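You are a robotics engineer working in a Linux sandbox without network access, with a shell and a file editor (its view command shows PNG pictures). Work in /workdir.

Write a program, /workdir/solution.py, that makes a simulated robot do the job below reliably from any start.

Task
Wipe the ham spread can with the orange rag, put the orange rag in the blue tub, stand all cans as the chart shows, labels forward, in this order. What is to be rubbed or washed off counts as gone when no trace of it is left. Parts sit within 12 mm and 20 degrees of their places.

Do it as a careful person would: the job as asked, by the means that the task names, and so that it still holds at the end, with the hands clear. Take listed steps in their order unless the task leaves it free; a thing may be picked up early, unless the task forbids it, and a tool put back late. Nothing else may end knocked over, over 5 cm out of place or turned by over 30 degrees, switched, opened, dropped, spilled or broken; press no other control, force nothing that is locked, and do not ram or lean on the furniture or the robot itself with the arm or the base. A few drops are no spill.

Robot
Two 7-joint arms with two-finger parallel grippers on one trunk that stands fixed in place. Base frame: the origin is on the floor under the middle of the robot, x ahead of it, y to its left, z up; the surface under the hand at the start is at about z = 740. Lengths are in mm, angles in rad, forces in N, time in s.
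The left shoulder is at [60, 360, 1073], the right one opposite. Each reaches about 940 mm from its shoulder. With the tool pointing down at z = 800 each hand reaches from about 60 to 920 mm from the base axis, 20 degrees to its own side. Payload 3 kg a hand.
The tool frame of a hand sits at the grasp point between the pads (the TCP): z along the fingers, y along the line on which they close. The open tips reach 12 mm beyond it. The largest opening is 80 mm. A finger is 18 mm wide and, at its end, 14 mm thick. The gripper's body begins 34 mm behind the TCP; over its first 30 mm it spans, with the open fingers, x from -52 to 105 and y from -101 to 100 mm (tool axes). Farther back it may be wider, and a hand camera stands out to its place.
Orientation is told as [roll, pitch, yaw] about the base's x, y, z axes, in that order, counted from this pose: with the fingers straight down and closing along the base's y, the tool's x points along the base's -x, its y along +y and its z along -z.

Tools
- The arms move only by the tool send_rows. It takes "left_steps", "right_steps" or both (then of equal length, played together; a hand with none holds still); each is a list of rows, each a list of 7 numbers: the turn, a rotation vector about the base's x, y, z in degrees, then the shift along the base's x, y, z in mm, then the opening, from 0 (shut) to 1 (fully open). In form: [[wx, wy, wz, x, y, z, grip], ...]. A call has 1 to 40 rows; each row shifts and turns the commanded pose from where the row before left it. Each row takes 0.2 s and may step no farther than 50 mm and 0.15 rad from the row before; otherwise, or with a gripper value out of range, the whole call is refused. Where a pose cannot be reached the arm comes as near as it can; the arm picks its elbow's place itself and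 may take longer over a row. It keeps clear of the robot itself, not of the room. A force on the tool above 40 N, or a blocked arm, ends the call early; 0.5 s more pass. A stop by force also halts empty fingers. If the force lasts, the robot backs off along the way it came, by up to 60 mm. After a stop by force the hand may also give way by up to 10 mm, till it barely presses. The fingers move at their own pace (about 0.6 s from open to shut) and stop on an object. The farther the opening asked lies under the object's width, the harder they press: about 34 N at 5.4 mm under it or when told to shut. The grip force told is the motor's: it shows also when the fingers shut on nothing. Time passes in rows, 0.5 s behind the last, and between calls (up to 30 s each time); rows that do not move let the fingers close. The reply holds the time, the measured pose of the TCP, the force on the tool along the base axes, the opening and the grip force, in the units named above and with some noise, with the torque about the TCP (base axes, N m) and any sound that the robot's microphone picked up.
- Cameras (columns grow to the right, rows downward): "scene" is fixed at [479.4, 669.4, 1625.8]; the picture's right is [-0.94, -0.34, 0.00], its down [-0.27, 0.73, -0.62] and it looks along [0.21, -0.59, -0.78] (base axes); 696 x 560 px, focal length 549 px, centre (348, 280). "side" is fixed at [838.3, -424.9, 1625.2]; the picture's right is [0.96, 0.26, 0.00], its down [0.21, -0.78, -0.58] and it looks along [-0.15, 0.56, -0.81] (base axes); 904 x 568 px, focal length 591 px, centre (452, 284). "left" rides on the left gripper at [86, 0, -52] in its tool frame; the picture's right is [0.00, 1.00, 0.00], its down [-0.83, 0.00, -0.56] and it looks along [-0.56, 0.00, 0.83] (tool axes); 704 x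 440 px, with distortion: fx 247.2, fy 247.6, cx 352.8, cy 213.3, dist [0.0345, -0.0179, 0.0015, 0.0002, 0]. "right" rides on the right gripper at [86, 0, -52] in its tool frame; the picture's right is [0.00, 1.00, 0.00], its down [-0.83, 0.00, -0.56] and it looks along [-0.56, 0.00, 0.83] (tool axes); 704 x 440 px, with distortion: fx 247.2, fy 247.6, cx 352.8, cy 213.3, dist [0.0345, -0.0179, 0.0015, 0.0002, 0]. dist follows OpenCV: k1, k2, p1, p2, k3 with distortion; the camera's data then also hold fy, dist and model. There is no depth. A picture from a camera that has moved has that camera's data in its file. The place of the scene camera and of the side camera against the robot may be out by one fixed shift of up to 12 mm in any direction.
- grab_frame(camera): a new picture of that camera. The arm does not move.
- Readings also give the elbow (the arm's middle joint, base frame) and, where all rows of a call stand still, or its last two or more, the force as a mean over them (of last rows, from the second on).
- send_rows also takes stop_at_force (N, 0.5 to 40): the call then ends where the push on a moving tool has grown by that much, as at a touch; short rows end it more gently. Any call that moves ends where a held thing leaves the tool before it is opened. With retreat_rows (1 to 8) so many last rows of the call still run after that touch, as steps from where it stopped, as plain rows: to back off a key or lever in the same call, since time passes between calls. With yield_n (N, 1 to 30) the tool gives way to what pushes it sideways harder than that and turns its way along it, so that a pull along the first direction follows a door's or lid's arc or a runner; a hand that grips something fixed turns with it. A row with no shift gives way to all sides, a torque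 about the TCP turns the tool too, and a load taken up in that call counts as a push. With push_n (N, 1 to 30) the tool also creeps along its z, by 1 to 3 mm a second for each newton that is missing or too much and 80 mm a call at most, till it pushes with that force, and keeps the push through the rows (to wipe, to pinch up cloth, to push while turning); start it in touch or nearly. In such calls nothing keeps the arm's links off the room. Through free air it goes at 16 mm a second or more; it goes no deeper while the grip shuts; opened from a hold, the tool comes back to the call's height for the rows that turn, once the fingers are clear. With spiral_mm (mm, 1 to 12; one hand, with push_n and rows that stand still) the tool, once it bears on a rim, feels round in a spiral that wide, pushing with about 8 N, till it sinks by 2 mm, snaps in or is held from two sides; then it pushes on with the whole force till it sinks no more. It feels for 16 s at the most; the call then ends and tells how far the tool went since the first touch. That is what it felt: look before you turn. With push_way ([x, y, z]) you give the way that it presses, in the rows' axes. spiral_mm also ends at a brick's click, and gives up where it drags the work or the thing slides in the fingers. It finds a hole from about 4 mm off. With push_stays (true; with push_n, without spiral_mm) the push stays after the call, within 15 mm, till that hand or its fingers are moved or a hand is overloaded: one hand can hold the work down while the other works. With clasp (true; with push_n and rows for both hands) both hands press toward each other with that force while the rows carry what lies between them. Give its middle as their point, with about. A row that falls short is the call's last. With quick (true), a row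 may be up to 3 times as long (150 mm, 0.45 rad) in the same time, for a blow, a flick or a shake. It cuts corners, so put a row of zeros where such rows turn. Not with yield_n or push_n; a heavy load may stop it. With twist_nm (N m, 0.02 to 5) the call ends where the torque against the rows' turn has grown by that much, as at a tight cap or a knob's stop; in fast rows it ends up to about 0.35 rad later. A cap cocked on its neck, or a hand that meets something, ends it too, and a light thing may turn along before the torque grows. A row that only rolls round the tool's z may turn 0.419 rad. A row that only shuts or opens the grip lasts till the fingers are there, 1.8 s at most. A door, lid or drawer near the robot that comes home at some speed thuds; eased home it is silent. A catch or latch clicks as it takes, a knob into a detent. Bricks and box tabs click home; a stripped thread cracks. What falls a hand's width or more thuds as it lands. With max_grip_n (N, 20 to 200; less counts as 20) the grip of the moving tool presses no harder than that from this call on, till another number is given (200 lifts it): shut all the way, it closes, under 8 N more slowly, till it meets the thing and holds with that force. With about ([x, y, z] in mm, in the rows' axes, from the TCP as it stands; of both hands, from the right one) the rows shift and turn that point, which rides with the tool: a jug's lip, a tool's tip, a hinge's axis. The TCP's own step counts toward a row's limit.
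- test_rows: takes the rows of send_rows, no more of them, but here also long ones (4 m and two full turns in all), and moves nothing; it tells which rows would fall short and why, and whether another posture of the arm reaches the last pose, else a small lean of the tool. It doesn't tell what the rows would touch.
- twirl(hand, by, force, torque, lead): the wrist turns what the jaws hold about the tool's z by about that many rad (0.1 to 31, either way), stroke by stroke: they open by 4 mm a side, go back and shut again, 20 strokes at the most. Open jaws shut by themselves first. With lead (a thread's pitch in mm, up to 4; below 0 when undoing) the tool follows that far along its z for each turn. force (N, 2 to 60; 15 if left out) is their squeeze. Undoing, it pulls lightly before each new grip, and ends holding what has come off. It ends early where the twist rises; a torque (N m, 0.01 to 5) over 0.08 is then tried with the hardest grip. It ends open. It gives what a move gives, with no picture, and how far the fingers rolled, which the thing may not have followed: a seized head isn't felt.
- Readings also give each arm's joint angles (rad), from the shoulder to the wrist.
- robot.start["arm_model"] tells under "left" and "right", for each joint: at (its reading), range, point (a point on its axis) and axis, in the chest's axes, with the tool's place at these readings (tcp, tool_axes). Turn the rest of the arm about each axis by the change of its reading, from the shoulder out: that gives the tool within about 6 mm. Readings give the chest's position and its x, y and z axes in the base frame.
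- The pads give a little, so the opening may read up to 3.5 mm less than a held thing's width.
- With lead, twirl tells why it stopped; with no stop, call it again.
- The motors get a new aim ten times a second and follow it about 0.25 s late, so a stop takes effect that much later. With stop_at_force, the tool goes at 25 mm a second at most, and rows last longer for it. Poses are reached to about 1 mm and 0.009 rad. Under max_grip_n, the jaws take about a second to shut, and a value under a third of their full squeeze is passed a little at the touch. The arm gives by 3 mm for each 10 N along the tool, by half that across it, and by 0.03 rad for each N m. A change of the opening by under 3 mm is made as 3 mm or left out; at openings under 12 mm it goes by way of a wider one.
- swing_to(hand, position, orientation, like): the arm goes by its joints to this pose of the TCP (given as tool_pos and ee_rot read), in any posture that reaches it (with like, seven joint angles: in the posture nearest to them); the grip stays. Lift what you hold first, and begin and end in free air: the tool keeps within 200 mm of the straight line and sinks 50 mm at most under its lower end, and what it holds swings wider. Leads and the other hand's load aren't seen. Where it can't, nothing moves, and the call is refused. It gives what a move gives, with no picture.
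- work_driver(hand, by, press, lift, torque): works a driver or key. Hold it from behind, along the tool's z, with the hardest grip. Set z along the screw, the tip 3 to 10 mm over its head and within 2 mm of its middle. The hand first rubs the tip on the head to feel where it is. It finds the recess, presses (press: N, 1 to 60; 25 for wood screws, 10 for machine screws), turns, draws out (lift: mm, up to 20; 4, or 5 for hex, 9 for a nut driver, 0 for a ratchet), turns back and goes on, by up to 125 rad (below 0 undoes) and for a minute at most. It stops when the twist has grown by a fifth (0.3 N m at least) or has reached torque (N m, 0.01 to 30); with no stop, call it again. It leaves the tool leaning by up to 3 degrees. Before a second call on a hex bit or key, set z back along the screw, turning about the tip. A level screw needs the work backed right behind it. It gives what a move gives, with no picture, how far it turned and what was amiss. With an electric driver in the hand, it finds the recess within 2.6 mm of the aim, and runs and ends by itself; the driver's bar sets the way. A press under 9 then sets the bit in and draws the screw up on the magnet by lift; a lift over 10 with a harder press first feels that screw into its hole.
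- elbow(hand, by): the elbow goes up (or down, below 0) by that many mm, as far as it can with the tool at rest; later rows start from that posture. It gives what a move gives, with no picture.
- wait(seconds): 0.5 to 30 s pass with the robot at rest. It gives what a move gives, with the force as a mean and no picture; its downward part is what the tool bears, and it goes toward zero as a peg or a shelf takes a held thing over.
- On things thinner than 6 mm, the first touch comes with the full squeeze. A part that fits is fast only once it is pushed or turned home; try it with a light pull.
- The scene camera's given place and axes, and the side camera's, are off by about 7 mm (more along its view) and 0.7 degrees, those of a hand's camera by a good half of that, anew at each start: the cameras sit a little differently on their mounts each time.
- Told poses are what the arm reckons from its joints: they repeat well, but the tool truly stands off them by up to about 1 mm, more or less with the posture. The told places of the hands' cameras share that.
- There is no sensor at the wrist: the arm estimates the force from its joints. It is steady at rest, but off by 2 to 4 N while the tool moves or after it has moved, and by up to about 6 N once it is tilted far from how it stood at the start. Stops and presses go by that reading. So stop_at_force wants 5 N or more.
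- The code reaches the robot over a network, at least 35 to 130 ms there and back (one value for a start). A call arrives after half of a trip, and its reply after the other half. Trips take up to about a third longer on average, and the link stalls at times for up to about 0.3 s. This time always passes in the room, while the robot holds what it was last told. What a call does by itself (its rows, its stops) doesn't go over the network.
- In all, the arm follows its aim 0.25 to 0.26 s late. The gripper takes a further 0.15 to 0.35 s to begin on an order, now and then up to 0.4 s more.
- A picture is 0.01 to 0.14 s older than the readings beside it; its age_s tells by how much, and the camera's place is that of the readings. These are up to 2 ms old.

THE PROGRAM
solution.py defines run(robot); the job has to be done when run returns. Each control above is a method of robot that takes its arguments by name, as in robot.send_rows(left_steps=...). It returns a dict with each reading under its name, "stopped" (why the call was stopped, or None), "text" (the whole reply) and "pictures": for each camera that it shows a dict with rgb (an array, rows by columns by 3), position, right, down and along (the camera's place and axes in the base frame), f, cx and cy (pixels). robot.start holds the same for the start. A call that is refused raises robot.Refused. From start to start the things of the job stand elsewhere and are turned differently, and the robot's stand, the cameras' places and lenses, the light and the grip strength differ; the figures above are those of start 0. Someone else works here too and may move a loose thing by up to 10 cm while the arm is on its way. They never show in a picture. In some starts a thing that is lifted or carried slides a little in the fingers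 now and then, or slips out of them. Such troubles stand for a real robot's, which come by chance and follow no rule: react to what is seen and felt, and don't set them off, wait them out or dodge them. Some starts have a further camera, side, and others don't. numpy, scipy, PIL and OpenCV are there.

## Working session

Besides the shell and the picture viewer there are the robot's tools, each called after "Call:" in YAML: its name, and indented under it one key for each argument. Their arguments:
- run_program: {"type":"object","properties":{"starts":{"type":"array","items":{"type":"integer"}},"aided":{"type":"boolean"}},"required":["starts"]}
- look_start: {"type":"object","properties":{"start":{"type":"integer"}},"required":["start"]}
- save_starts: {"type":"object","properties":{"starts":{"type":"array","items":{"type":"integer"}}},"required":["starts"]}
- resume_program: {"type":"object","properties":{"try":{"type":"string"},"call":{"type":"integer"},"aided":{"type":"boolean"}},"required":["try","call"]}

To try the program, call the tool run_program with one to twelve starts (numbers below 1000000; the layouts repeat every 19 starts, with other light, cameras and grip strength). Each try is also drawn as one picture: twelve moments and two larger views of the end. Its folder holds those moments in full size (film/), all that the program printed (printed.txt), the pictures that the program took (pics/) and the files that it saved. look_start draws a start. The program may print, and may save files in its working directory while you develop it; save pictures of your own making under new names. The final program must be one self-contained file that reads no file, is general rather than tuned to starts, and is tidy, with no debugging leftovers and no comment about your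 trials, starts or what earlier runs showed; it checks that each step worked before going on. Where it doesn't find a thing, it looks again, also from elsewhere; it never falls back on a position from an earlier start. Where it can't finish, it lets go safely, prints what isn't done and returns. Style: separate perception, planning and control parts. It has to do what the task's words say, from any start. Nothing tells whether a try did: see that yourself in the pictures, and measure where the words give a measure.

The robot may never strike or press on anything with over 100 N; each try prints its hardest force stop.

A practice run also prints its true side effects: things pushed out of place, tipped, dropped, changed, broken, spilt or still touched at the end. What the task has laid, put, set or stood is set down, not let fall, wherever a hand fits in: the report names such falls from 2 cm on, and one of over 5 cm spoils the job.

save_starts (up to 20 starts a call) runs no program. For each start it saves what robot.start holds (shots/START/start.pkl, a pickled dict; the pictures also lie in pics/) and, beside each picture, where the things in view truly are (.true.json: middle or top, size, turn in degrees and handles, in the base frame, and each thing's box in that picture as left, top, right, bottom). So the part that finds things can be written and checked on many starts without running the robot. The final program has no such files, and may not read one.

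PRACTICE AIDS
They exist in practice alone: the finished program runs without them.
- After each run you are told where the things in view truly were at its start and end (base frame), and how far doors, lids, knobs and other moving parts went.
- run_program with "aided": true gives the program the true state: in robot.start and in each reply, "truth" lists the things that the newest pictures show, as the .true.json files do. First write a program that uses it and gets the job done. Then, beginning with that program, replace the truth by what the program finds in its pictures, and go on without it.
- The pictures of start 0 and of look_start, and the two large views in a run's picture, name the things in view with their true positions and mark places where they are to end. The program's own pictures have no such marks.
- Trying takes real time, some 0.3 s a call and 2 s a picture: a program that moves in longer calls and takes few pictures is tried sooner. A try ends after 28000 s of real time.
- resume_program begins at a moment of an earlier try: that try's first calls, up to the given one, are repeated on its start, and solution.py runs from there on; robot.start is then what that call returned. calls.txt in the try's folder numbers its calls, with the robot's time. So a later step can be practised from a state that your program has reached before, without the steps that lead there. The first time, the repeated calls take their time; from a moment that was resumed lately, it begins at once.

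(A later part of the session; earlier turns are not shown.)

```bash
cd /workdir && ls -la . src dev runs | head -120 && wc -l src/*.py
```

```text
.:
total 160
drwxr-xr-x  8 agent agent   4096 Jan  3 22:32 .
drwxr-xr-x 22 root  root    4096 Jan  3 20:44 ..
drwxr-xr-x  4 agent agent   4096 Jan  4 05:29 dev
-rw-r--r--  1 agent agent      0 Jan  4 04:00 log.txt
drwxr-xr-x  2 agent agent   4096 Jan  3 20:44 pics
drwxr-xr-x 56 agent agent   4096 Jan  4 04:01 runs
drwxr-xr-x 22 agent agent   4096 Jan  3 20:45 shots
-rw-r--r--  1 agent agent 127806 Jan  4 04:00 solution.py
drwxr-xr-x  2 agent agent   4096 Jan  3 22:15 src
drwxr-xr-x  3 agent agent   4096 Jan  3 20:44 start0

dev:
total 26944
drwxr-xr-x 4 agent agent    4096 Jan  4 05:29 .
drwxr-xr-x 8 agent agent    4096 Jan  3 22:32 ..
-rw-r--r-- 1 agent agent    1981 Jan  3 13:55 base.py
drwxr-xr-x 2 agent agent    4096 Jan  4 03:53 cases
-rw-r--r-- 1 agent agent    1351 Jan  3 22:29 drop.py
-rw-r--r-- 1 agent agent     370 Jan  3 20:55 ed.py
-rw-r--r-- 1 agent agent    1787 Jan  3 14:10 labels.py
-rw-r--r-- 1 agent agent 9123968 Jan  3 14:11 labels_raw.npy
-rw-r--r-- 1 agent agent     473 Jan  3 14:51 layouts.py
-rw-r--r-- 1 agent agent    2436 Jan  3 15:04 lib.py
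-rw-r--r-- 1 agent agent 2872538 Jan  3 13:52 m0.png
-rw-r--r-- 1 agent agent 2993431 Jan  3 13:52 m1.png
-rw-r--r-- 1 agent agent 5867713 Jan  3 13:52 m2.png
-rw-r--r-- 1 agent agent 2687841 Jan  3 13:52 m3.png
-rw-r--r-- 1 agent agent 2686045 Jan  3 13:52 m4.png
-rw-r--r-- 1 agent agent    1512 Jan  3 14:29 mkatlas.py
-rw-r--r-- 1 agent agent     602 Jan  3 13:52 mont.py
-rw-r--r-- 1 agent agent     383 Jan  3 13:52 mont2.py
-rw-r--r-- 1 agent agent    1030 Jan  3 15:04 show.py
drwxr-xr-x 2 agent agent    4096 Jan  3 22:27 src_v1
-rwxr-xr-x 1 agent agent     445 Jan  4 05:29 sum.sh
-rw-r--r-- 1 agent agent    1395 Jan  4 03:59 t10.py
-rw-r--r-- 1 agent agent     783 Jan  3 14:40 t2.py
-rw-r--r-- 1 agent agent     705 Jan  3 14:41 t3.py
-rw-r--r-- 1 agent agent    1144 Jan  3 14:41 t4.py
-rw-r--r-- 1 agent agent     818 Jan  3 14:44 t5.py
-rw-r--r-- 1 agent agent     628 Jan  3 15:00 t6.py
-rw-r--r-- 1 agent agent     535 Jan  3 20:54 t7.py
-rw-r--r-- 1 agent agent    2396 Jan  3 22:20 t8.py
-rw-r--r-- 1 agent agent    1879 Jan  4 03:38 t9.py
-rw-r--r-- 1 agent agent    2399 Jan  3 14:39 t_chart.py
-rw-r--r-- 1 agent agent    1627 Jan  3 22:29 t_plan.py
-rw-r--r-- 1 agent agent    4732 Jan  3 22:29 tail.py
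-rw-r--r-- 1 agent agent     884 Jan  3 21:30 tr.py
-rw-r--r-- 1 agent agent   70678 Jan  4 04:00 v.png
-rw-r--r-- 1 agent agent 1126196 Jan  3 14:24 v2.png
-rw-r--r-- 1 agent agent    1418 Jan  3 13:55 x1.py
-rw-r--r-- 1 agent agent    1887 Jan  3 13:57 x2.py
-rw-r--r-- 1 agent agent    1419 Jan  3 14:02 x3.py
-rw-r--r-- 1 agent agent    1395 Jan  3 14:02 x4.py
-rw-r--r-- 1 agent agent    1757 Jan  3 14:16 x5.py
-rw-r--r-- 1 agent agent     971 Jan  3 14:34 x6.py
-rw-r--r-- 1 agent agent     594 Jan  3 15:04 x7.py

runs:
total 224
drwxr-xr-x 56 agent agent 4096 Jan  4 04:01 .
drwxr-xr-x  8 agent agent 4096 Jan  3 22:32 ..
drwxr-xr-x  2 agent agent 4096 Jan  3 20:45 002_start0
drwxr-xr-x  2 agent agent 4096 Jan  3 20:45 003_start0
drwxr-xr-x  2 agent agent 4096 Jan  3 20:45 004_start0
drwxr-xr-x  2 agent agent 4096 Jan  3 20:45 005_start19
drwxr-xr-x  2 agent agent 4096 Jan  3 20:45 006_start1
drwxr-xr-x  2 agent agent 4096 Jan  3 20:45 006_start11
drwxr-xr-x  2 agent agent 4096 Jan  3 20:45 006_start14
drwxr-xr-x  2 agent agent 4096 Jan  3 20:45 006_start16
drwxr-xr-x  2 agent agent 4096 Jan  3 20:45 006_start2
drwxr-xr-x  2 agent agent 4096 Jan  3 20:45 006_start3
drwxr-xr-x  2 agent agent 4096 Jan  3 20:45 006_start5
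drwxr-xr-x  2 agent agent 4096 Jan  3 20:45 006_start9
drwxr-xr-x  2 agent agent 4096 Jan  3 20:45 007_start0
drwxr-xr-x  2 agent agent 4096 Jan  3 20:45 007_start14
drwxr-xr-x  2 agent agent 4096 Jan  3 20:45 007_start5
drwxr-xr-x  2 agent agent 4096 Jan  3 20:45 008_start0
drwxr-xr-x  2 agent agent 4096 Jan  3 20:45 008_start11
drwxr-xr-x  2 agent agent 4096 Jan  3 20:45 008_start14
drwxr-xr-x  2 agent agent 4096 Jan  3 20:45 008_start25
drwxr-xr-x  2 agent agent 4096 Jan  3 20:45 008_start3
drwxr-xr-x  2 agent agent 4096 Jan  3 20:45 008_start7
drwxr-xr-x  2 agent agent 4096 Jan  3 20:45 009_start3
drwxr-xr-x  4 agent agent 4096 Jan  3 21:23 010_start115
drwxr-xr-x  4 agent agent 4096 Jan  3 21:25 010_start116
drwxr-xr-x  4 agent agent 4096 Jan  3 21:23 010_start118
drwxr-xr-x  4 agent agent 4096 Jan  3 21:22 010_start119
drwxr-xr-x  4 agent agent 4096 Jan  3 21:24 010_start122
drwxr-xr-x  4 agent agent 4096 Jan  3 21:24 010_start123
drwxr-xr-x  4 agent agent 4096 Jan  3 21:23 010_start124
drwxr-xr-x  4 agent agent 4096 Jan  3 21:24 010_start126
drwxr-xr-x  4 agent agent 4096 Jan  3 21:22 010_start127
drwxr-xr-x  4 agent agent 4096 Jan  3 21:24 010_start129
drwxr-xr-x  4 agent agent 4096 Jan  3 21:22 010_start130
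drwxr-xr-x  4 agent agent 4096 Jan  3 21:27 010_start131
drwxr-xr-x  4 agent agent 4096 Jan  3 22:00 011_start120
drwxr-xr-x  4 agent agent 4096 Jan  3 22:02 011_start132
drwxr-xr-x  4 agent agent 4096 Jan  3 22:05 011_start133
drwxr-xr-x  4 agent agent 4096 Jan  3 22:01 011_start136
drwxr-xr-x  4 agent agent 4096 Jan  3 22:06 011_start140
drwxr-xr-x  4 agent agent 4096 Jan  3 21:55 011_start144
drwxr-xr-x  4 agent agent 4096 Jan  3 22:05 011_start147
drwxr-xr-x  4 agent agent 4096 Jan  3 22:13 011_start153
drwxr-xr-x  4 agent agent 4096 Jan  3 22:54 012_start160
drwxr-xr-x  4 agent agent 4096 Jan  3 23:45 012_start161
drwxr-xr-x  4 agent agent 4096 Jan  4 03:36 012_start162
drwxr-xr-x  4 agent agent 4096 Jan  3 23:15 012_start163
drwxr-xr-x  4 agent agent 4096 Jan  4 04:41 013_start160
drwxr-xr-x  4 agent agent 4096 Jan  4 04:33 013_start161
drwxr-xr-x  4 agent agent 4096 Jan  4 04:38 013_start163
drwxr-xr-x  4 agent agent 4096 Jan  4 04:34 013_start164
drwxr-xr-x  4 agent agent 4096 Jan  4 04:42 013_start165
drwxr-xr-x  4 agent agent 4096 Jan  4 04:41 013_start166
drwxr-xr-x  4 agent agent 4096 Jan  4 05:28 013_start167
drwxr-xr-x  4 agent agent 4096 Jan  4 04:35 013_start168

src:
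total 160
    16 src/00_head.py
    59 src/10_geometry.py
   111 src/15_labels.py
   171 src/20_camera.py
   347 src/30_cans.py
   113 src/32_strays.py
   188 src/35_stand.py
    84 src/40_rag.py
   120 src/45_scene.py
    97 src/50_reach.py
   164 src/55_room.py
   260 src/60_moves.py
   133 src/70_control.py
   163 src/75_looking.py
   143 src/80_rag.py
   150 src/85_cans.py
   104 src/90_job.py
  2423 total
```

```bash
cd /workdir && cat src/00_head.py src/1*.py src/2*.py
```

```text
"""Wipe the ham spread can, put the rag in the tub and stock the can stand as its chart shows.

Parts: geometry, perception, planning, control and the job itself.
Lengths are in mm and angles in degrees, in the robot's base frame, unless a name says otherwise.
"""
import base64
import copy
import itertools
from collections import Counter
from dataclasses import astuple, dataclass, field, replace

import cv2
import numpy as np
from scipy import ndimage
from scipy.optimize import least_squares, minimize
from scipy.spatial.transform import Rotation


# ======================================================================================
# Geometry: sizes of the things and small helpers
# ======================================================================================

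HANDS = ("left", "right")
SIDE = {"left": 1, "right": -1}
UP = np.array([0.0, 0.0, 1.0])
TOOL_DOWN = np.diag([-1.0, 1.0, -1.0])

TABLE_Z = 740.0
TRAY_Z = TABLE_Z + 4.0
CAN_R, CAN_H = 27.0, 88.0


def wrap(angle):
    """The angle brought into -180..180."""
    return (angle + 180.0) % 360.0 - 180.0


def unit(v):
    return v / np.linalg.norm(v, axis=-1, keepdims=True)


def level(heading):
    """Horizontal unit vector(s) of the given heading(s)."""
    a = np.radians(heading)
    return np.stack([np.cos(a), np.sin(a), np.zeros_like(a)], axis=-1)


def heading_of(v):
    return np.degrees(np.arctan2(v[..., 1], v[..., 0]))


def turn_z(angle):
    return np.stack(np.broadcast_arrays(level(angle), level(angle + 90), UP), axis=-1)


def tool_axes(yaw, tilt, bank=0.0):
    """Tool axes (columns): the fingers lean by `tilt` toward `yaw`, and the closing line slopes by `bank`."""
    lean, slope = np.radians(tilt)[..., None], np.radians(bank)[..., None]
    ahead, closing = level(yaw), level(yaw + 90) * np.cos(slope) + UP * np.sin(slope)
    up = np.cross(ahead, closing)
    return np.stack(np.broadcast_arrays(-ahead * np.cos(lean) - up * np.sin(lean), closing,
                                        ahead * np.sin(lean) - up * np.cos(lean)), axis=-1)


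def distance(a, b):
    return np.linalg.norm(a - b, axis=-1)


def first_found(results):
    """The first of the results that is not None, or None."""
    return next(filter(None, results), None)


def box_corners(low, high):
    return np.array(list(itertools.product(*zip(low, high))), float)


# The products, and their labels unrolled one under the other (a JPEG; fronts in the middle).
KINDS = ("ham spread", "cream corn", "tomato paste", "herring", "coconut cream", "chicken loaf")
LABEL_SHEET = """
/9j/4AAQSkZJRgABAQAAAQABAAD/2wBDAAkGBwgHBgkIBwgKCgkLDRYPDQwMDRsUFRAWIB0iIiAdHx8kKDQsJCYxJx8fLT0tMTU3
Ojo6Iys/RD84QzQ5Ojf/2wBDAQoKCg0MDRoPDxo3JR8lNzc3Nzc3Nzc3Nzc3Nzc3Nzc3Nzc3Nzc3Nzc3Nzc3Nzc3Nzc3Nzc3Nzc3
Nzc3Nzc3Nzf/wAARCAD8AHgDASIAAhEBAxEB/8QAGwAAAQUBAQAAAAAAAAAAAAAABQACAwQGBwH/xABIEAACAQMDAQUDBgwEBQMF
AAABAgMABBEFEiExEyJBUWEGcYEUFSMykaEkJTNCUmJysbLB0eE0c5LwFjVDotJTdOJjgoOT8f/EABkBAAMBAQEAAAAAAAAAAAAA
AAECAwQABf/EACwRAAIBAgUCBAcBAQAAAAAAAAABAgMRBBIhMVETQRQiYaEFFTJCUpHwcbH/2gAMAwEAAhEDEQA/AMxDqTSzoBa9
pNKwR9nVgeMKPA0VNpqRXPzBdMY/yO+EkEeO/jvfdQPRv+caf4fhUX8QroNv7MafbQxKsuqFEIdVdiR48fU8c8ip1JRg9jfdmUex
vQSnzDciJu8+Fw270OOF9KB3t40EzJcWYjuM7ZVxtAHovgfWt7P7PWcLSxqdTRO8SRJheucjA/39lYb2mje59ob0xIeSGOeMDA65
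99PSkpuzQjdynHfxlsLbAsvEQJz/AKv0qvNGwWQNpMnZKpkkOO8CCQTnHC8Hj0oHGdkisOdpzitDL7USSJIGtEPaBlYlz0O//wA/
uqzhbZAKEzTQl5JtPKEYEx2YUA9MDwPrT/wgDMeny90Ziyvh+t+lTrvVJtTt5YuzijDHkmTnru/cMU9764EJSJIYn7ML2nahjx7/
AP8AozU2vQVoUZuF+tYzCLbvbvYOfMHwHTiisbahgE6XK0hUGXA47M5+qvgeDz6UNuNXkRDG8cTqymMmOTp9X09PvojH7XSAlvkU
e7wIc8ckj+I0Msn9oEvQhXWUA4tzmP8AI5Of9f6VNfVVfgQN2R5cdrht/ofBfSgu7GBUsZzGfDn+VUlTilsPZF8arJ1aNd7cSEOA
CvkB4H1qVNWcZ2xY7PiLMo48936VCQ+FLZOB48/1p4mQoVZuOg4NT6cX2GQWOsoR2bW7GM8uO17xfzDY4HpSoID68edKj0o8D3L2
jf8AN7D/AN1F/EK6kVKGFRNe7YwpbKfWwc8n1x4Vy3SB+NbHy+VR/wAQrrjocdLnkY4k6f8AdWbEPVCsH3MSxTTOBOu4NllOQeAe
BXPb1ivtNeqS20opO/g8Bevka6LdoRPOUjkw27LLKD1x0B5HQY+Ncw1+5Nn7R3jbC2Qow7c/VU8/ZTYfVtegjAeeT76u6Pbx3WoR
Qz5MZyTjx4ofnJJqzZXT2dwk8WNy9Aa2VLuDUdwp66l6RrFnLw2UYj8A8jZP38VJLp9tdWcdxAqWgzg9pISD7qrS6nDNMZJNPgLE
5OCwz9hq521leWcYadLaWNmxGUJXB8K86Sqws9f+jaMhtNG+UydnDe27SeCHcCfdkVWdDE7RvwynBxRPT0sILuO4ub9D2TBlSJG5
I9TQ+5dZZ5JF+qzkjNXoVKkpNS2OskiBjipYmf8AJxxNI7dAoyfswagbyojoOfnWMDOTHJjH7DVpm7RuKyBba8Ix8huefHsz0+yp
XtbxkP4DcAf5Z4+6iMEM41TdslA7eQk4PTNT2QuUv0JSTbuXqpwODmsvX9BFMzqnxzSrxMYpVpbLBa1tLu1u45kiWQ27LN9YYbBz
gH4Uef2hv5ViA0w7Z87F+VEDjHXjjw6002s+FQ28R7Fu0BUYVj5KPA+ppr2c8nbKbcD5Tjd3jgY/T55+FeT8ww7+o7LJ9iS59rdR
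lSWVtJiBTMTFZjn4Dx99ZXVoLy+1GeZ4FjYqGKiQEYAAwD4nitMltNE6TLa5aJezUFstjzBJwF9KgNncB1iEUIEbbx9Guwn0HgfW
nh8Rw8Xp/e4HTlwZJdPumMX0f5XO3LDj3+Xxr35BdCNn7I7VbaRkZz7vL1rWPZTy9oTAq/KOGGFyuPF/P4U0WFwJFkMbkxr2eFZQ
zD9U+A9DT/NKPIOnLgDqgXtLc6ah2ruJEg54HQ+PI6CvTHHJIjLpiqJTkDtcYHPB8vD7KMR2VxbRCFYYiIzvDFFK+5c8hvWm/I55
DIBCF+UHnIBxj9Pz+FL8wovudklwDDEphkMemKGB2L9Jk588eIqL5puwzpsQ7V3bg4Kt6A+J9KO/I7xWWZUf6NezKgJub1U44X0N
MNneoiQd0iI7wQqhCfJRjg+tBfEaXZnWkvtZnm0y8JhxD+Wzs7w+/wAvjUlnb3lpcG5UtC8LFQyKGbPTgeI560eNteN2paP/ABPD
ZC8Y/Tx1+FPit7hZEla23GJezwMbiP1fJfSmfxKk1uI834sFpc6r2zhrkbkUMCIoyD7j5+lTwXmrbIgt32bTja2IEG0eO4+Hxol8
3Sqixi1h+jPaZCjYfRR4N607sJ27T8FjHyjzUHGP0/P4VLx+HOSl+LMoNPuVR2Mf1W2kA8n1A8R60q1QjuQ6S/Jl+iGwBQu4+qnw
X0pUfmVMdX4DFuQ1zCvHMijn31PBp+uqqrPqGnuQ4y624G4eP5vXpVO0cfLIPLtV/fRtu13QqRYsSE7Q7lyDkbto93SvL+HryyK4
h6ooLaayu5G1HTy3ewTACQAR+r5H76qaiFF/MUxt3nG3pijsm5Zp13W+DnhhjJwOp+yhBCtdzqVTGONoBA48PSq4uOaKSGoOzZTz
xxWbGl6mRDh2BRsse2J3fV59OhrRuRubHnTJJUhQySsFQdSa82lUlSbUUapRUlqARp2polvufb2bksWmxuyV9eeAak0myvra7je6
uQ0axFcGYHng+fmWHwonLdCQYECOFOR2r4GfgDUJ2bO7Z2xA4wB1GMfy+6tSq1JRaklr/ck8kU7oGw2Opv2eyVjsYbiLnPe7pLfY
Dx61C+k6x2e1ZWDZJ5m65HTrRyC9EQG62EanP5Ns9OOhA8BVpZElUPG25TQeJqwf0qwOnF9yQnwqCVu8OQOKkzmmOrFgVBIx4H+4
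rLHRnSRIrKxAO3yzXoEbkbJVyPIU1hJw20kgYx5/fTCsiMCEY46f7LUNH3BYtbsdaVRMftpVKwyPLN8XcJ8e0U/fWkd4e070lpg+
aDn/ALqydtMkc8TsRtVwT64NFpdZBztvCB59lyPvr1cHKME03YhWTk1YLXBPbvvljAZGYRtGOnHU58/30DnmEN7O3XOMbeAeB91X
Dq9sWfZcTYIO1DGCBx7+aDXdyks7yBxtY8E4HgKfETTisr1Goxs3c9YgsxA4z0qG5jeRQUGSpzjOKXarkjcMjrz0pwkBI5HPTnrX
nK6dzTdNFHcEcKSUY5ADcVLIFkXvINp8+M17290M5gjlUkgAMB4/7NedpIzANp8a+Z3Lgc+6ru/8xdCA7eBGAcdAi8/ZV20heEOW
PLnO3PQf1qBLm7DbTZqAcYAYD31c3qRkkUlRytY5WPQTmrunDdMcqDtR2AIyMhSR+6qG8E/WHHrRDSpBFdK5RZFAIZC2NwIx1+NT
hpJNiy1TsRR3skjsOzgxlxjsh4bf6mpbCZri/it5oYTG0YZtq4OcH+lWC1orEpaADxAkXnOM+Hjimw3FvBMJ47Ni23av0g48vD1r
1nVwzWy/RicKvPuDCxpVEz+vPrSrx8psuBBJp2T3LkD81cjCnzHrXjzWA/NuWz9bJXv++qtkizXsETZ2ySKpx5E4rQLpMbopbQdR
jYttIeboOefq+le6o3Gq0cPSspJgUXlorcRXOeit2oyo8hx0p3yq1H1Ld9vgrOMD1HFEU0qMk9po1/6BJM/vWqWsacLXVrq1s0cx
QhT3jyAVB5+JpnBLsCjTw9R2VySK1uriJZIdPvHVv+oqlg48iccilFZXsbkzWF8QPqlIipQeQODgVufZPn2es8foH+I0tf1GHSbP
5RMpdmbbHGp5Zv6etFJcEZQhnyxj7mM7B2cCPRtQEf6BzgHzHd60+W0usZGiaiQfrlnOZPf3K9m9pdXb6SIQQrnIAXdx65/tVvS/
badYXt9St2uJeSkkeB8CP50vkfZFpYSpFa03+wM9vqLP9Hp14hHCnYWKjyHA4qT5JehcHTLwL4KIW2g+Y460SX2vniuM3NivZfqP
3hWqstQt9Ts1uLR9yHggjBU+R9aNo9kZpwcFeUGjCx2854k03UGJ+uQhG/38VH8tt4WKvHcrKh2g7gCg/R6V0GMc5rm98qtqN5uA
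/wAQ+PtPrQcYvsNh4Qqtpk3yuzbgJOqDkJkEK3mK8Nzase81x3vynTv+/wDtVVVjVNxUY+P9aaGh5BPxwf60uWPBr8JSfJb7SzGG
Ml1kcKRtyo8hSqgz4GM5pV2VcB8FS9f2e6Y34ztM/wDrp/EK6VcXKgRDZdJ2mCFCju+rcfbXMtNP4ytP85P4hXTpVYkFXuSPMSrj
+KqIjjHeSICMTyOe2GA2MHj4Cstfuf8AiK+bvEfJ0PfXr3E6itbMmJGZS5JViWRuhx4DNY7Uk3+0F5lpAwgTqRuPcXrTdhMNpN/4
bL2Sf8RWWcDKN/Eaf7T6L8+WCxxyCOeJt8TN0J8j6GuXRXdxGFVJ5VUeCyEVr7eytJC5OsXiKrqMfKwTghD5frN/ppdS86GWea4I
m9ndfibszYM/kyOpB++rEPsbrfYPcOIIpB9WFpAWb4jIH20Rm0+2SKRhrVzIyxEj8LA3NgkD7Bj3mqWrQ28Fjcy2uq3Rkjl2IrXY
bI7vgOT1Y59KW3oXdarK3m9gedA1yaTYbIqfNpFx++tr7OaO2j6cYZZA8sjb5CvQHAGB9lZ8WVo8lwLfV7vEbqgzcgZ73exnGeCO
ema9FpCXlU6lel0ZwMXYIYBVI/N8d2PhXbaIzVs9ZeaXsbAgA1zW8/5lfHnHyh/4vcaqfLbw5zdT/wD7W/rUulWi6hqMcEzsA+5m
YdThSfH3UVcNKh0bybPAGdSoPOfXn7qUitInA92FPX7KuSWGmoqMflRDHH1144J8vT76tWeh2N0VVZbpSyBudp5446etFwYVi6PP
sZ3d4UqZnn0pUtjXclsCBf2xYgATIST4DIrotxqMKggFWIPBF2MH/urCtoF2HkUzRhoxucYbKjzPHFeDQrsNEAykyjMeEc7x6cc1
VQfB59adKpZ5jdNcWpnkbtIDuU95ZwCePfWQ1m8jg126kRRIrxInD5x3Fzz41RfTZUQv2i7A2wtsbAby6dajfTbhWdOrRjc42MCo
8zxTZJW2FpSpQlfMVlqRQXIVRkk4AHjU1vpl1I8SkbO1/Jkqx3D0wOamGmPGO1+VQhUfaX2SYDeX1etDpy4NaxVL8j0CZcAafG2O
MhC37jXkkV1hnOnrgjJxGe74fDpVqSG/klkWXUFDIoZlCyDAGOcbeOlQ9lfARpHfZDAmMBn73njikyT4O8TT/JEaLOUYfN6g+Ldm
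c1UK4bBBBBwQfCi1nBfyo0kmqRQoDt3SM5Bby4U81G2jXhmlVpIy8Y3yfWyB59K7JPgCxFO24O8Kv6BPDb6vBLdOY4RuDNgnGVI6
fGvU0a6kMQV48zAmMYbvj04rxdNvbYdtFNGveMe5Sevl0o5JcCyr0pJq4Vk+ZWCxnUiFBBz2b56eW2rlpqGi27q3zhkLHtH0bcnj
H5vpWeFhqYZwkyggAyDJGPLPHFPi0vVfokSeLvcxrkndjy45o+YydKhz/foCk4PT40qJ/MN1saR5rfYG2l8tgN5dOtKhlZs8TT5L
enX99c3VpapOqlpQA7jOST+cepHPQ0dEEs8ErRe0NmyzN+ZE+V9F47vwrN+zx/Hunnr+EJ/EK62YLQbdtvYjeRtIQDPlju16mIqO
nJKJ4NKCmncwLW8zTb/nuwyq7CjRMB167cdfWgWo3N9p141k86u1vJy4H1veT1HPQ11C5tYRJKVhs8c4zGM59eK5trNm197S36do
qFTuJxkdBRw9XM3m2BVp5V5SgdXvCJR2gxL1wo7v7P6Pwo3pUF5qdst6bsIQWiKdkpGAuc48TWUbjI8quWesXdlAIYGUIGLDK55I
wfurTVg3HybkqclfzGgXTbgPBB8tkwE7YN2S89DjOcnr48VHcaXPtnLXxOWOcRAdMdOeOvhQ2PXZGVmnZVlEZjDJEMlcdCadJrpf
BaZ8sDu+jXgnGf3VilCqaFKmFotNugr3C3p3Ro6Y7MY4OBx/OvNbt7nSbW37K8kkWOYjvRgd4c5z4j0NBpdcuNuy3nchwwfcijqc
8YpXur3uoQrHdSh1VtwAQDnGM8Cno06l03awk5QtoJtVvGEytOcTnLjA593l8Ktw6jdyfSu6yMF2jegIAHQgDx9aC1dtjmA+PPSt
FSMUtiMGy22oXQRPpQ21uWKHMnox/OHoabJqN4qSfSAbjwQuCn7J/N+FVsEMy7S2euF/tTBKigKzc45BGP5VPKuB7sufPV7vD704
Xbt2DafUjpn1pUMJpVVQjwJmZe9nj+PLA8f4hOvvFdil2b1OLPKABPMAVxz2f/55Yf8AuE/eK7JPeRLgm4jBHHKHJ+Gaw4x+ZGvD
rysGXkmZJ1EkRGDlCOfDqawF1II/aTUOCcgcRj0H3V0G/YdrOhl4we6ycDjzrl/tHcy23tDdmBwC23kDr3RXYZZm16HVnZJgdz32
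99TWlrNdFlt1DuOdu4An3DxqvnJJPU16GKkMpII6EHkV6UrtaGNb6ks0M8LETQyR885BqEuvnRyLUdZs41E8PbREZUSJuzmlcalM
Ww2kQh/8s1ic58IuoRA0TDOAfszUzAgZPjVh59QlQ7bfso8ZPZxbePfVbcWA3c1am2JKKPCKt6dBPeOYLfaWILYcgAAe+qZ4o17K
KX1MoOrROB9lGtK0GwU43diF9HvVZt0lopxk5ccD7KdDol3cZVJrVyAThX54BJ8PfRuewneRyAMbNvXxzmpdG0+eG5d5AoVRIxyf
AqR/OvP8TM09KJijSrxutKvSTMtg/baZFHMs8V4yAEdi23vB/UeA9aLNc6gWUNrcpMY+nAAPu2fpVqFsbQnvW8Z/+2pvmmyJ71jF
8Yv7V5fim90bOlwzHXDa3tKtqs3aPzGGAwU9T4H0ofL7N3l7O11I88glACuY+8zeo8B610OTSLDYcafBx/8ARH9KHvpNgScWkA//
ABinjiWtkB0r7sxaex10cZWXKfl8R52/s+dVz7NvhkEuZc5QY42+p8D6VtbjS7NLScrawAhGIOwccVzYE+dF4uYY4dMMCWSBFRL/
AGxYCRsUG7IyMEeA681JFDqEiiRLuR1hBMxRAccfm+dGlltLWy01TYQSvNAGdnKrgDaCckcnmmRazaOAE0m3DHkbmUDbtJ5OODx/
epus+Aqn6gmzjvJUe3S8LNIMcgbQnT4HFMbR7OPLPNIqN3UU43BvM+lFpPaCK3LsunRFQ2BtIzjcwPh+rmpz7RF4HZLG3ykbSEMf
ABD5frfdQWInHZBdFPdmfXSbBiAtwzmIfShSO/8Asf3p40pbcHs3Ys3IbdtAX19a30dvG8SmWGLcQCQFBFOWO1jYBrZDx1EWf5UH
ipvcXopHOFsmYMwkkZGGIiS2S3qPAetSwaeMKJXc7Py5BOR7vOuhz29hKVaS3jJAwN0eDUIgsUA2xRAHphKXxL4D0fU58+iAAjts
SE5QEcFfU+B9KVdF+SWrDPYxnP6tKmWMmDoomGGwpzyR0qnFoFnCBGZtQdQeA7kgemdvSrKfWUnpkdKlUESxgSXO1MZGzhveahBl
bFR9BsYDKytfJ+ccSHB5HpUks8aMC7bd7kKCPE1futu2VwZwcHlTkeHQUC1Ll7cjnE2SGIBP2+NVvcFrFu8I+ST/AOW37qxOlWYG
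lySSWiPJ3iDIp6beD9U1srs5tZv2D+6snoRY6LOFVS25uWPht/31pWPHYOWqW40K2uLqBJhBbiQBlBIwM8Z91Un1XT42ihk0aD6Q
7zgqQDnAPT18cUX0VA+jWqyAMrQgEHoRil80RLu2W9mFB7mYuRznzpW0d3A3zxbCS2b5tgX5UO0bwI8jyOepqbRtbh1C7itzpkEZ
liIkbAOMchenIxg0RGmKjEJFaqo+qBFnAFWLe1SHvMkO/wAGSMLjjFI2g2LRbwFV5/rKQuTjk49f2TT93NJoO3IOcYHkDQQrPDkj
YmAT4D/YphSVWV1Vjzk8/wB6n+TFQChwMeA8fgahWOSNsls+mD/M0twlkMDjIxSqMHOaVccOQ94e8dKvFPpM4m/18fvoWkw3A55z
Ux7NiMl8Dw3nFPE4tXPLTKsbZwe8r8np0FB7y1aaWIh9qxPuIYZJonczowY7FDMDkgnNUd4yaqmKzy4P4PL+wf3VndJiddKZ58Om
w4xnjjgYxWgmYdhIM/mmudLcXAXaJpQo4wGOMUGPBXNNqeqS2OhabDaSGOeWMHIA4AoT88atC/afL3Y46EAj7KPS6RHq2hWO2Ts5
4ohsY9PcaC/8MaoX2M0IX9LfSseOXW5sNMkvJtPhmvikcjru2xjkjwznpVS+0qO7cOby6Vx0G/u/dirFn8qtbOKCV47js1C7idpr
yaaYjupFF6ltx+ypiySaHWWEiEWWzEdh3HJyPWryZcOq5JKEAD3UMhaOMbQ+STlmPUk+NTtcSBQ1u67wfzqYRg65FxFGApkXujhS
fOmaEZ21OAu0pAD53E4/Oom13MVBaON2zyfKoReSxyExwIAAQCCMmjmBYvA8UqhWQY54PlSqYxjjrlxjgL/qP9agbXbs8Bse5j/W
otJxJqtohCsDKoIYZB58a10WkajgLLHpRbpuW36/dVEYqbqTV7mS+er5WyszA+pz++n/AD5qLkE3J48lH9K1cOl3qu3c0koDnm35
A+ysrr8O3XL1II+4shOEXgDFUFq9SCvc09lZ+0d5aRXEd7aBJVDANCucHz7tSfM3tEIjH8qsApGCOwX/AMKO+zZ/Edj/AJK/upax
qptGWKFAzkZJboKR1GtzZSoOpZLcz8ei+0MMXZx39qqDwCf/ABph0b2hVWX5wtyG65z/AONS3GrXzjibZ+yooNcahcupMlxKe/sZ
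d5xnPhSdW5q8BJbsuj2f1g8Pf2/xdv6Ux9A1aPg3VuR+09C3kx22XyV+q3mfL1o37PS3LzOpLG128Z6bvT76GdgnhFGN7jYvZ2/d
Dumtv9Un9azj31xazyxoQCrFSQWI495rp9uO7zXMLk4vbrJ/6z+OPH3ijCTe5gxCyJZWeDV74/8AVOPLFenV74D6/wD21AzsseVY
e7f/APKmNI6g7gpB64fP86oZFUnfcuxa1eg9593wpUNBpUrQXWmu5Z0JvxzZZx+WXP210fvdrEGitznBZgRwfHFcz0Q/jazzj8sv
766ZsjabOLb345Nc9zRhfpZLIYt0io0THad6ucHP8qxV823WtVAKIdvBAJxwOBzWxbBeYMY92Dw648up8axuoSrDruqbmQZTg5xz
gYxToavsjVaDrmmwaPZxTXsKSJEAys3INS3+o6Dehe01CFWHIKvXMYHVZ43lG5AwLDzGea1/z3oId90Svk5DfJwMDB/tQcBKWJkt
naxak+ZST+N1K+QcD+VRLD7PR7fwmF8cjdMT/OvI9T0cuknyQtFg4UWvQ565rxL7SUO2W2L4hC/4fBDefSlyJGh4qo95EE2m6JcT
NJ87wwjOVSPAC0Wt77R7OJYxqaylQBueTNZ3TJ9Pto7SS7iwUjcPug3ck5B9eP31PNrGjrbEW8I7RUYKDEByT50riTjWe7aNImv6
UvW+i+Brn1xcxm6uHVzhpWIKg8gn31SPOcVf0BQ+pruVWARzhhkZ2mmjGxCdWVVpMqrNGO6zMO9ngH+teieN1wScn3/1ovDdTNfG
PbEE2E47FPAn0q/A4mhIkSMglgfowPD3VRxscqDvuZItzgUqYTyTSpbEJLUn0qdLfUbaaUnZHIrMfTNbX/iix38XS4znJiOazcmj
2ypkNL/qH9KgOmQBSd0n20cpppuUFZG0f2q0slyLpjkEBexNYvXLuO91W4uICSjkYJGM8AUxrGJVBBf7aabWMKD3vtplEFSUpqzK
uadCnaypHu2hmAyfDNHrbRrSS07Ru03ftVpNE9jdJvNNM8wn35xxJj+VNYj0mZp9JuIhsttTjIB247TaPDp9teDTL0v3tQiD7Dt+
l689M/GtgvsNoxkTi4wTyO0/tQbWfZfT7LUlghM2wjOC+f5UuR8lMoEOk3jR9m17AQSBt7XI6ZoQy7XKnGVOOKJatp0FpKViL4Hm
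c1TS2Q4zu59aGVgyFduDirWj3TWd8k6iIlAe7IcAgjFWYrCBpAGDEHnrUl7ptrEO4h/1GuyjKDTuWl9oMMzC1sgy/rHJpg9oJGU7
YbbDjG0Mc80Ijt4muNpTK+WTRKTTLRYiyxYOOuTRsNefICY5JHFKr9pp8MzHeX+BpULE3E//2Q==
"""


# ======================================================================================
# Perception: pictures and the calibration of the hand cameras
# ======================================================================================

class View:
    """One picture of a hand camera. `mount` corrects the camera's told place (shift, rotation)."""

    def __init__(self, picture, hand, tool, gap, mount):
        self.hand, self.tool, self.gap, self.mount = hand, tool, gap, mount
        self.colours = np.asarray(picture["rgb"], np.float32)
        self.told_position = np.asarray(picture["position"], float)
        axes = np.stack([picture["right"], picture["down"], picture["along"]], 1)
        self.told_axes = Rotation.from_matrix(axes).as_matrix()
        self.focal = np.array([picture["f"], picture.get("fy", picture["f"])])
        self.centre = np.array([picture["cx"], picture["cy"]])
        self.dist = np.asarray(picture.get("dist", np.zeros(5)), float)
        self.refresh()

    def place(self, mount):
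        """The camera's position and axes for a given correction of its mount."""
        return (self.told_position + self.told_axes @ mount[:3],
                self.told_axes @ Rotation.from_rotvec(mount[3:]).as_matrix())

    def refresh(self):
        """Take over the present correction and blank out the hand's own fingers and body."""
        self.position, self.axes = self.place(self.mount)
        self.clear = np.full(self.colours.shape[:2], 255, np.uint8)
        self.clear[[0, 1, -2, -1], :] = self.clear[:, [0, 1, -2, -1]] = 0
        tcp, axes = self.tool
        inner = self.gap / 2
        for side in (-1, 1):
            pad = box_corners((-11, side * (inner - 1), -11), (11, side * (inner + 16), 14))
            knee = box_corners((-12, side * (inner + 4), -11), (12, side * (inner + 17), -10))
            root = box_corners((-14, side * (inner - 2), -46), (14, side * (inner + 29), -30))
            self.blank(tcp + pad @ axes.T)
            self.blank(tcp + np.vstack([knee, root]) @ axes.T)
        self.blank(tcp + box_corners((-30, -95, -70), (24, 95, -42)) @ axes.T)

    def blank(self, corners):
        ahead = (corners - self.position) @ self.axes[:, 2] > 5
        if ahead.sum() > 2:
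            pixels = np.clip(self.project(corners[ahead])[0], -4000, 4000)
            cv2.fillConvexPoly(self.clear, cv2.convexHull(pixels.astype(np.int32)), 0)

    def project(self, points):
        """Pixels of points, and whether each lies within the lens's field."""
        local = (points - self.position) @ self.axes
        depth = np.maximum(local[..., 2], 1e-3)
        x, y = local[..., 0] / depth, local[..., 1] / depth
        r2 = x * x + y * y
        inside = (local[..., 2] > 5) & (r2 < 3.6)
        r2 = np.minimum(r2, 3.6)
        k1, k2, p1, p2, k3 = self.dist
        gain = 1 + r2 * (k1 + r2 * (k2 + r2 * k3))
        xy = np.clip(x * y, -2, 2)
        u = x * gain + 2 * p1 * xy + p2 * (r2 + 2 * np.minimum(x * x, 3.6))
        v = y * gain + 2 * p2 * xy + p1 * (r2 + 2 * np.minimum(y * y, 3.6))
        return np.stack([u, v], -1) * self.focal + self.centre, inside

    def read(self, pixels):
        """Colours at pixels (any leading shape), and whether each is in clear view."""
        shape = pixels.shape[:-1]
        grid = np.clip(pixels, -9, 9999).astype(np.float32).reshape(-1, shape[-1], 2)
        colours = cv2.remap(self.colours, grid, None, cv2.INTER_LINEAR).reshape(shape + (3,))
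        return colours, cv2.remap(self.clear, grid, None, cv2.INTER_NEAREST).reshape(shape) > 0

    def sample(self, points):
        """Colours in the direction of points, and whether each is in clear view."""
        pixels, inside = self.project(points)
        colours, seen = self.read(pixels)
        return colours, seen & inside

    def without(self, solids):
        """This view with convex solids (each an array of corners) blanked out."""
        other = copy.copy(self)
        other.clear = self.clear.copy()
        for corners in solids:
            other.blank(corners)
        return other


class Plan:
    """A square raster over the table, as seen from above."""

    def __init__(self, x, y, step):
        self.origin, self.step = np.array([x[0], y[0]], float), step
        self.xy = np.stack(np.meshgrid(np.arange(*x, step), np.arange(*y, step), indexing="ij"), -1)

    @classmethod
    def around(cls, point, reach, step):
        return cls((point[0] - reach, point[0] + reach + step / 2),
                   (point[1] - reach, point[1] + reach + step / 2), step)

    def points(self, z):
        return np.dstack([self.xy, np.full(self.xy.shape[:2], float(z))])

    def place(self, index):
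        return self.origin + np.asarray(index, float) * self.step


def steepness(view, points):
    """Sine of the angle under which the camera looks down on points."""
    return unit(view.position - points)[..., 2]


def top_down_features(view, sift):
    """Features of the picture laid flat on the table: their rays (camera axes) and descriptors."""
    plan = Plan.around(view.position + 110 * unit(view.axes[:, 2] * [1, 1, 0]), 400, 1.0)
    points = plan.points(TABLE_Z)
    colours, seen = view.sample(points)
    seen = ndimage.binary_erosion(seen & (steepness(view, points) > 0.5), iterations=5)
    keys, marks = sift.detectAndCompute(colours.mean(-1).astype(np.uint8), seen.astype(np.uint8))
    if marks is None:
        return np.zeros((0, 3)), np.zeros((0, 128), np.float32)
    flat = np.array([[*plan.place(key.pt[::-1]), TABLE_Z] for key in keys])
    return unit((flat - view.position) @ view.axes), np.sqrt(marks / marks.sum(1, keepdims=True))


def ray_miss(from_a, ray_a, from_b, ray_b):
    """By what angle (rad) pairs of rays miss each other, and where they come nearest."""
    normal = np.cross(ray_a, ray_b)
    size = np.linalg.norm(normal, axis=1) + 1e-9
    between = from_b - from_a
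    far_a = np.sum(np.cross(between, ray_b) * normal, 1) / size ** 2
    far_b = np.sum(np.cross(between, ray_a) * normal, 1) / size ** 2
    miss = np.sum(between * normal, 1) / size / np.hypot(far_a, far_b)
    return miss, from_a + ray_a * far_a[:, None]


def calibrate(views, mounts):
    """Correct both cameras' mounts so that rays to the same feature meet. Returns how many do."""
    sift = cv2.SIFT_create(1500, contrastThreshold=0.012, edgeThreshold=7)
    features = [top_down_features(view, sift) for view in views]
    pairs, rays = [], []
    for (a, (rays_a, marks_a)), (b, (rays_b, marks_b)) in itertools.combinations(enumerate(features), 2):
        if min(len(rays_a), len(rays_b)) < 10:
            continue
        on_table = [v.position + (r @ v.axes.T) * ((TABLE_Z + 30 - v.position[2]) / (r @ v.axes[2]))[:, None]
                    for v, r in ((views[a], rays_a), (views[b], rays_b))]
        apart = np.hypot(*(on_table[0][:, None, k] - on_table[1][None, :, k] for k in (0, 1)))
        unlike = np.where(apart < 120, 2.0001 - 2 * marks_a @ marks_b.T, 2.0)
        best = unlike.argmin(1)
        first, second = np.partition(unlike, 1, axis=1)[:, :2].T
        for i in np.flatnonzero((first < 0.6 * second) & (first < 0.2)
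                                & (unlike.argmin(0)[best] == np.arange(len(best)))):
            pairs.append((a, b))
            rays.append((rays_a[i], rays_b[best[i]]))
    if len(pairs) < 50:
        return 0
    pairs, rays = np.array(pairs), np.array(rays)
    spread = np.tile([5.0, 5.0, 5.0, 0.01, 0.01, 0.01], 2)

    def misses(guess):
        both = dict(zip(HANDS, (guess * spread).reshape(2, 6)))
        positions, axes = map(np.array, zip(*(view.place(both[view.hand]) for view in views)))
        world = np.einsum("nkij,nkj->nki", axes[pairs], rays)
        return ray_miss(positions[pairs[:, 0]], world[:, 0], positions[pairs[:, 1]], world[:, 1])

    guess = np.concatenate([mounts[hand] for hand in HANDS]) / spread
    for tolerance in (0.03, 0.012, 0.005, 0.003):
        miss, meet = misses(guess)
        good = (np.abs(miss) < 3 * tolerance) & (np.abs(meet[:, 2] - TABLE_Z - 50) < 90)
        guess = least_squares(lambda g: np.append(misses(g)[0][good] / tolerance, 0.3 * g),
                              guess, loss="soft_l1", f_scale=0.6).x
    for hand, mount in zip(HANDS, (guess * spread).reshape(2, 6)):
        mounts[hand][:] = mount
    for view in views:
        view.refresh()
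    return int(np.sum(np.abs(misses(guess)[0]) < 0.004))
```

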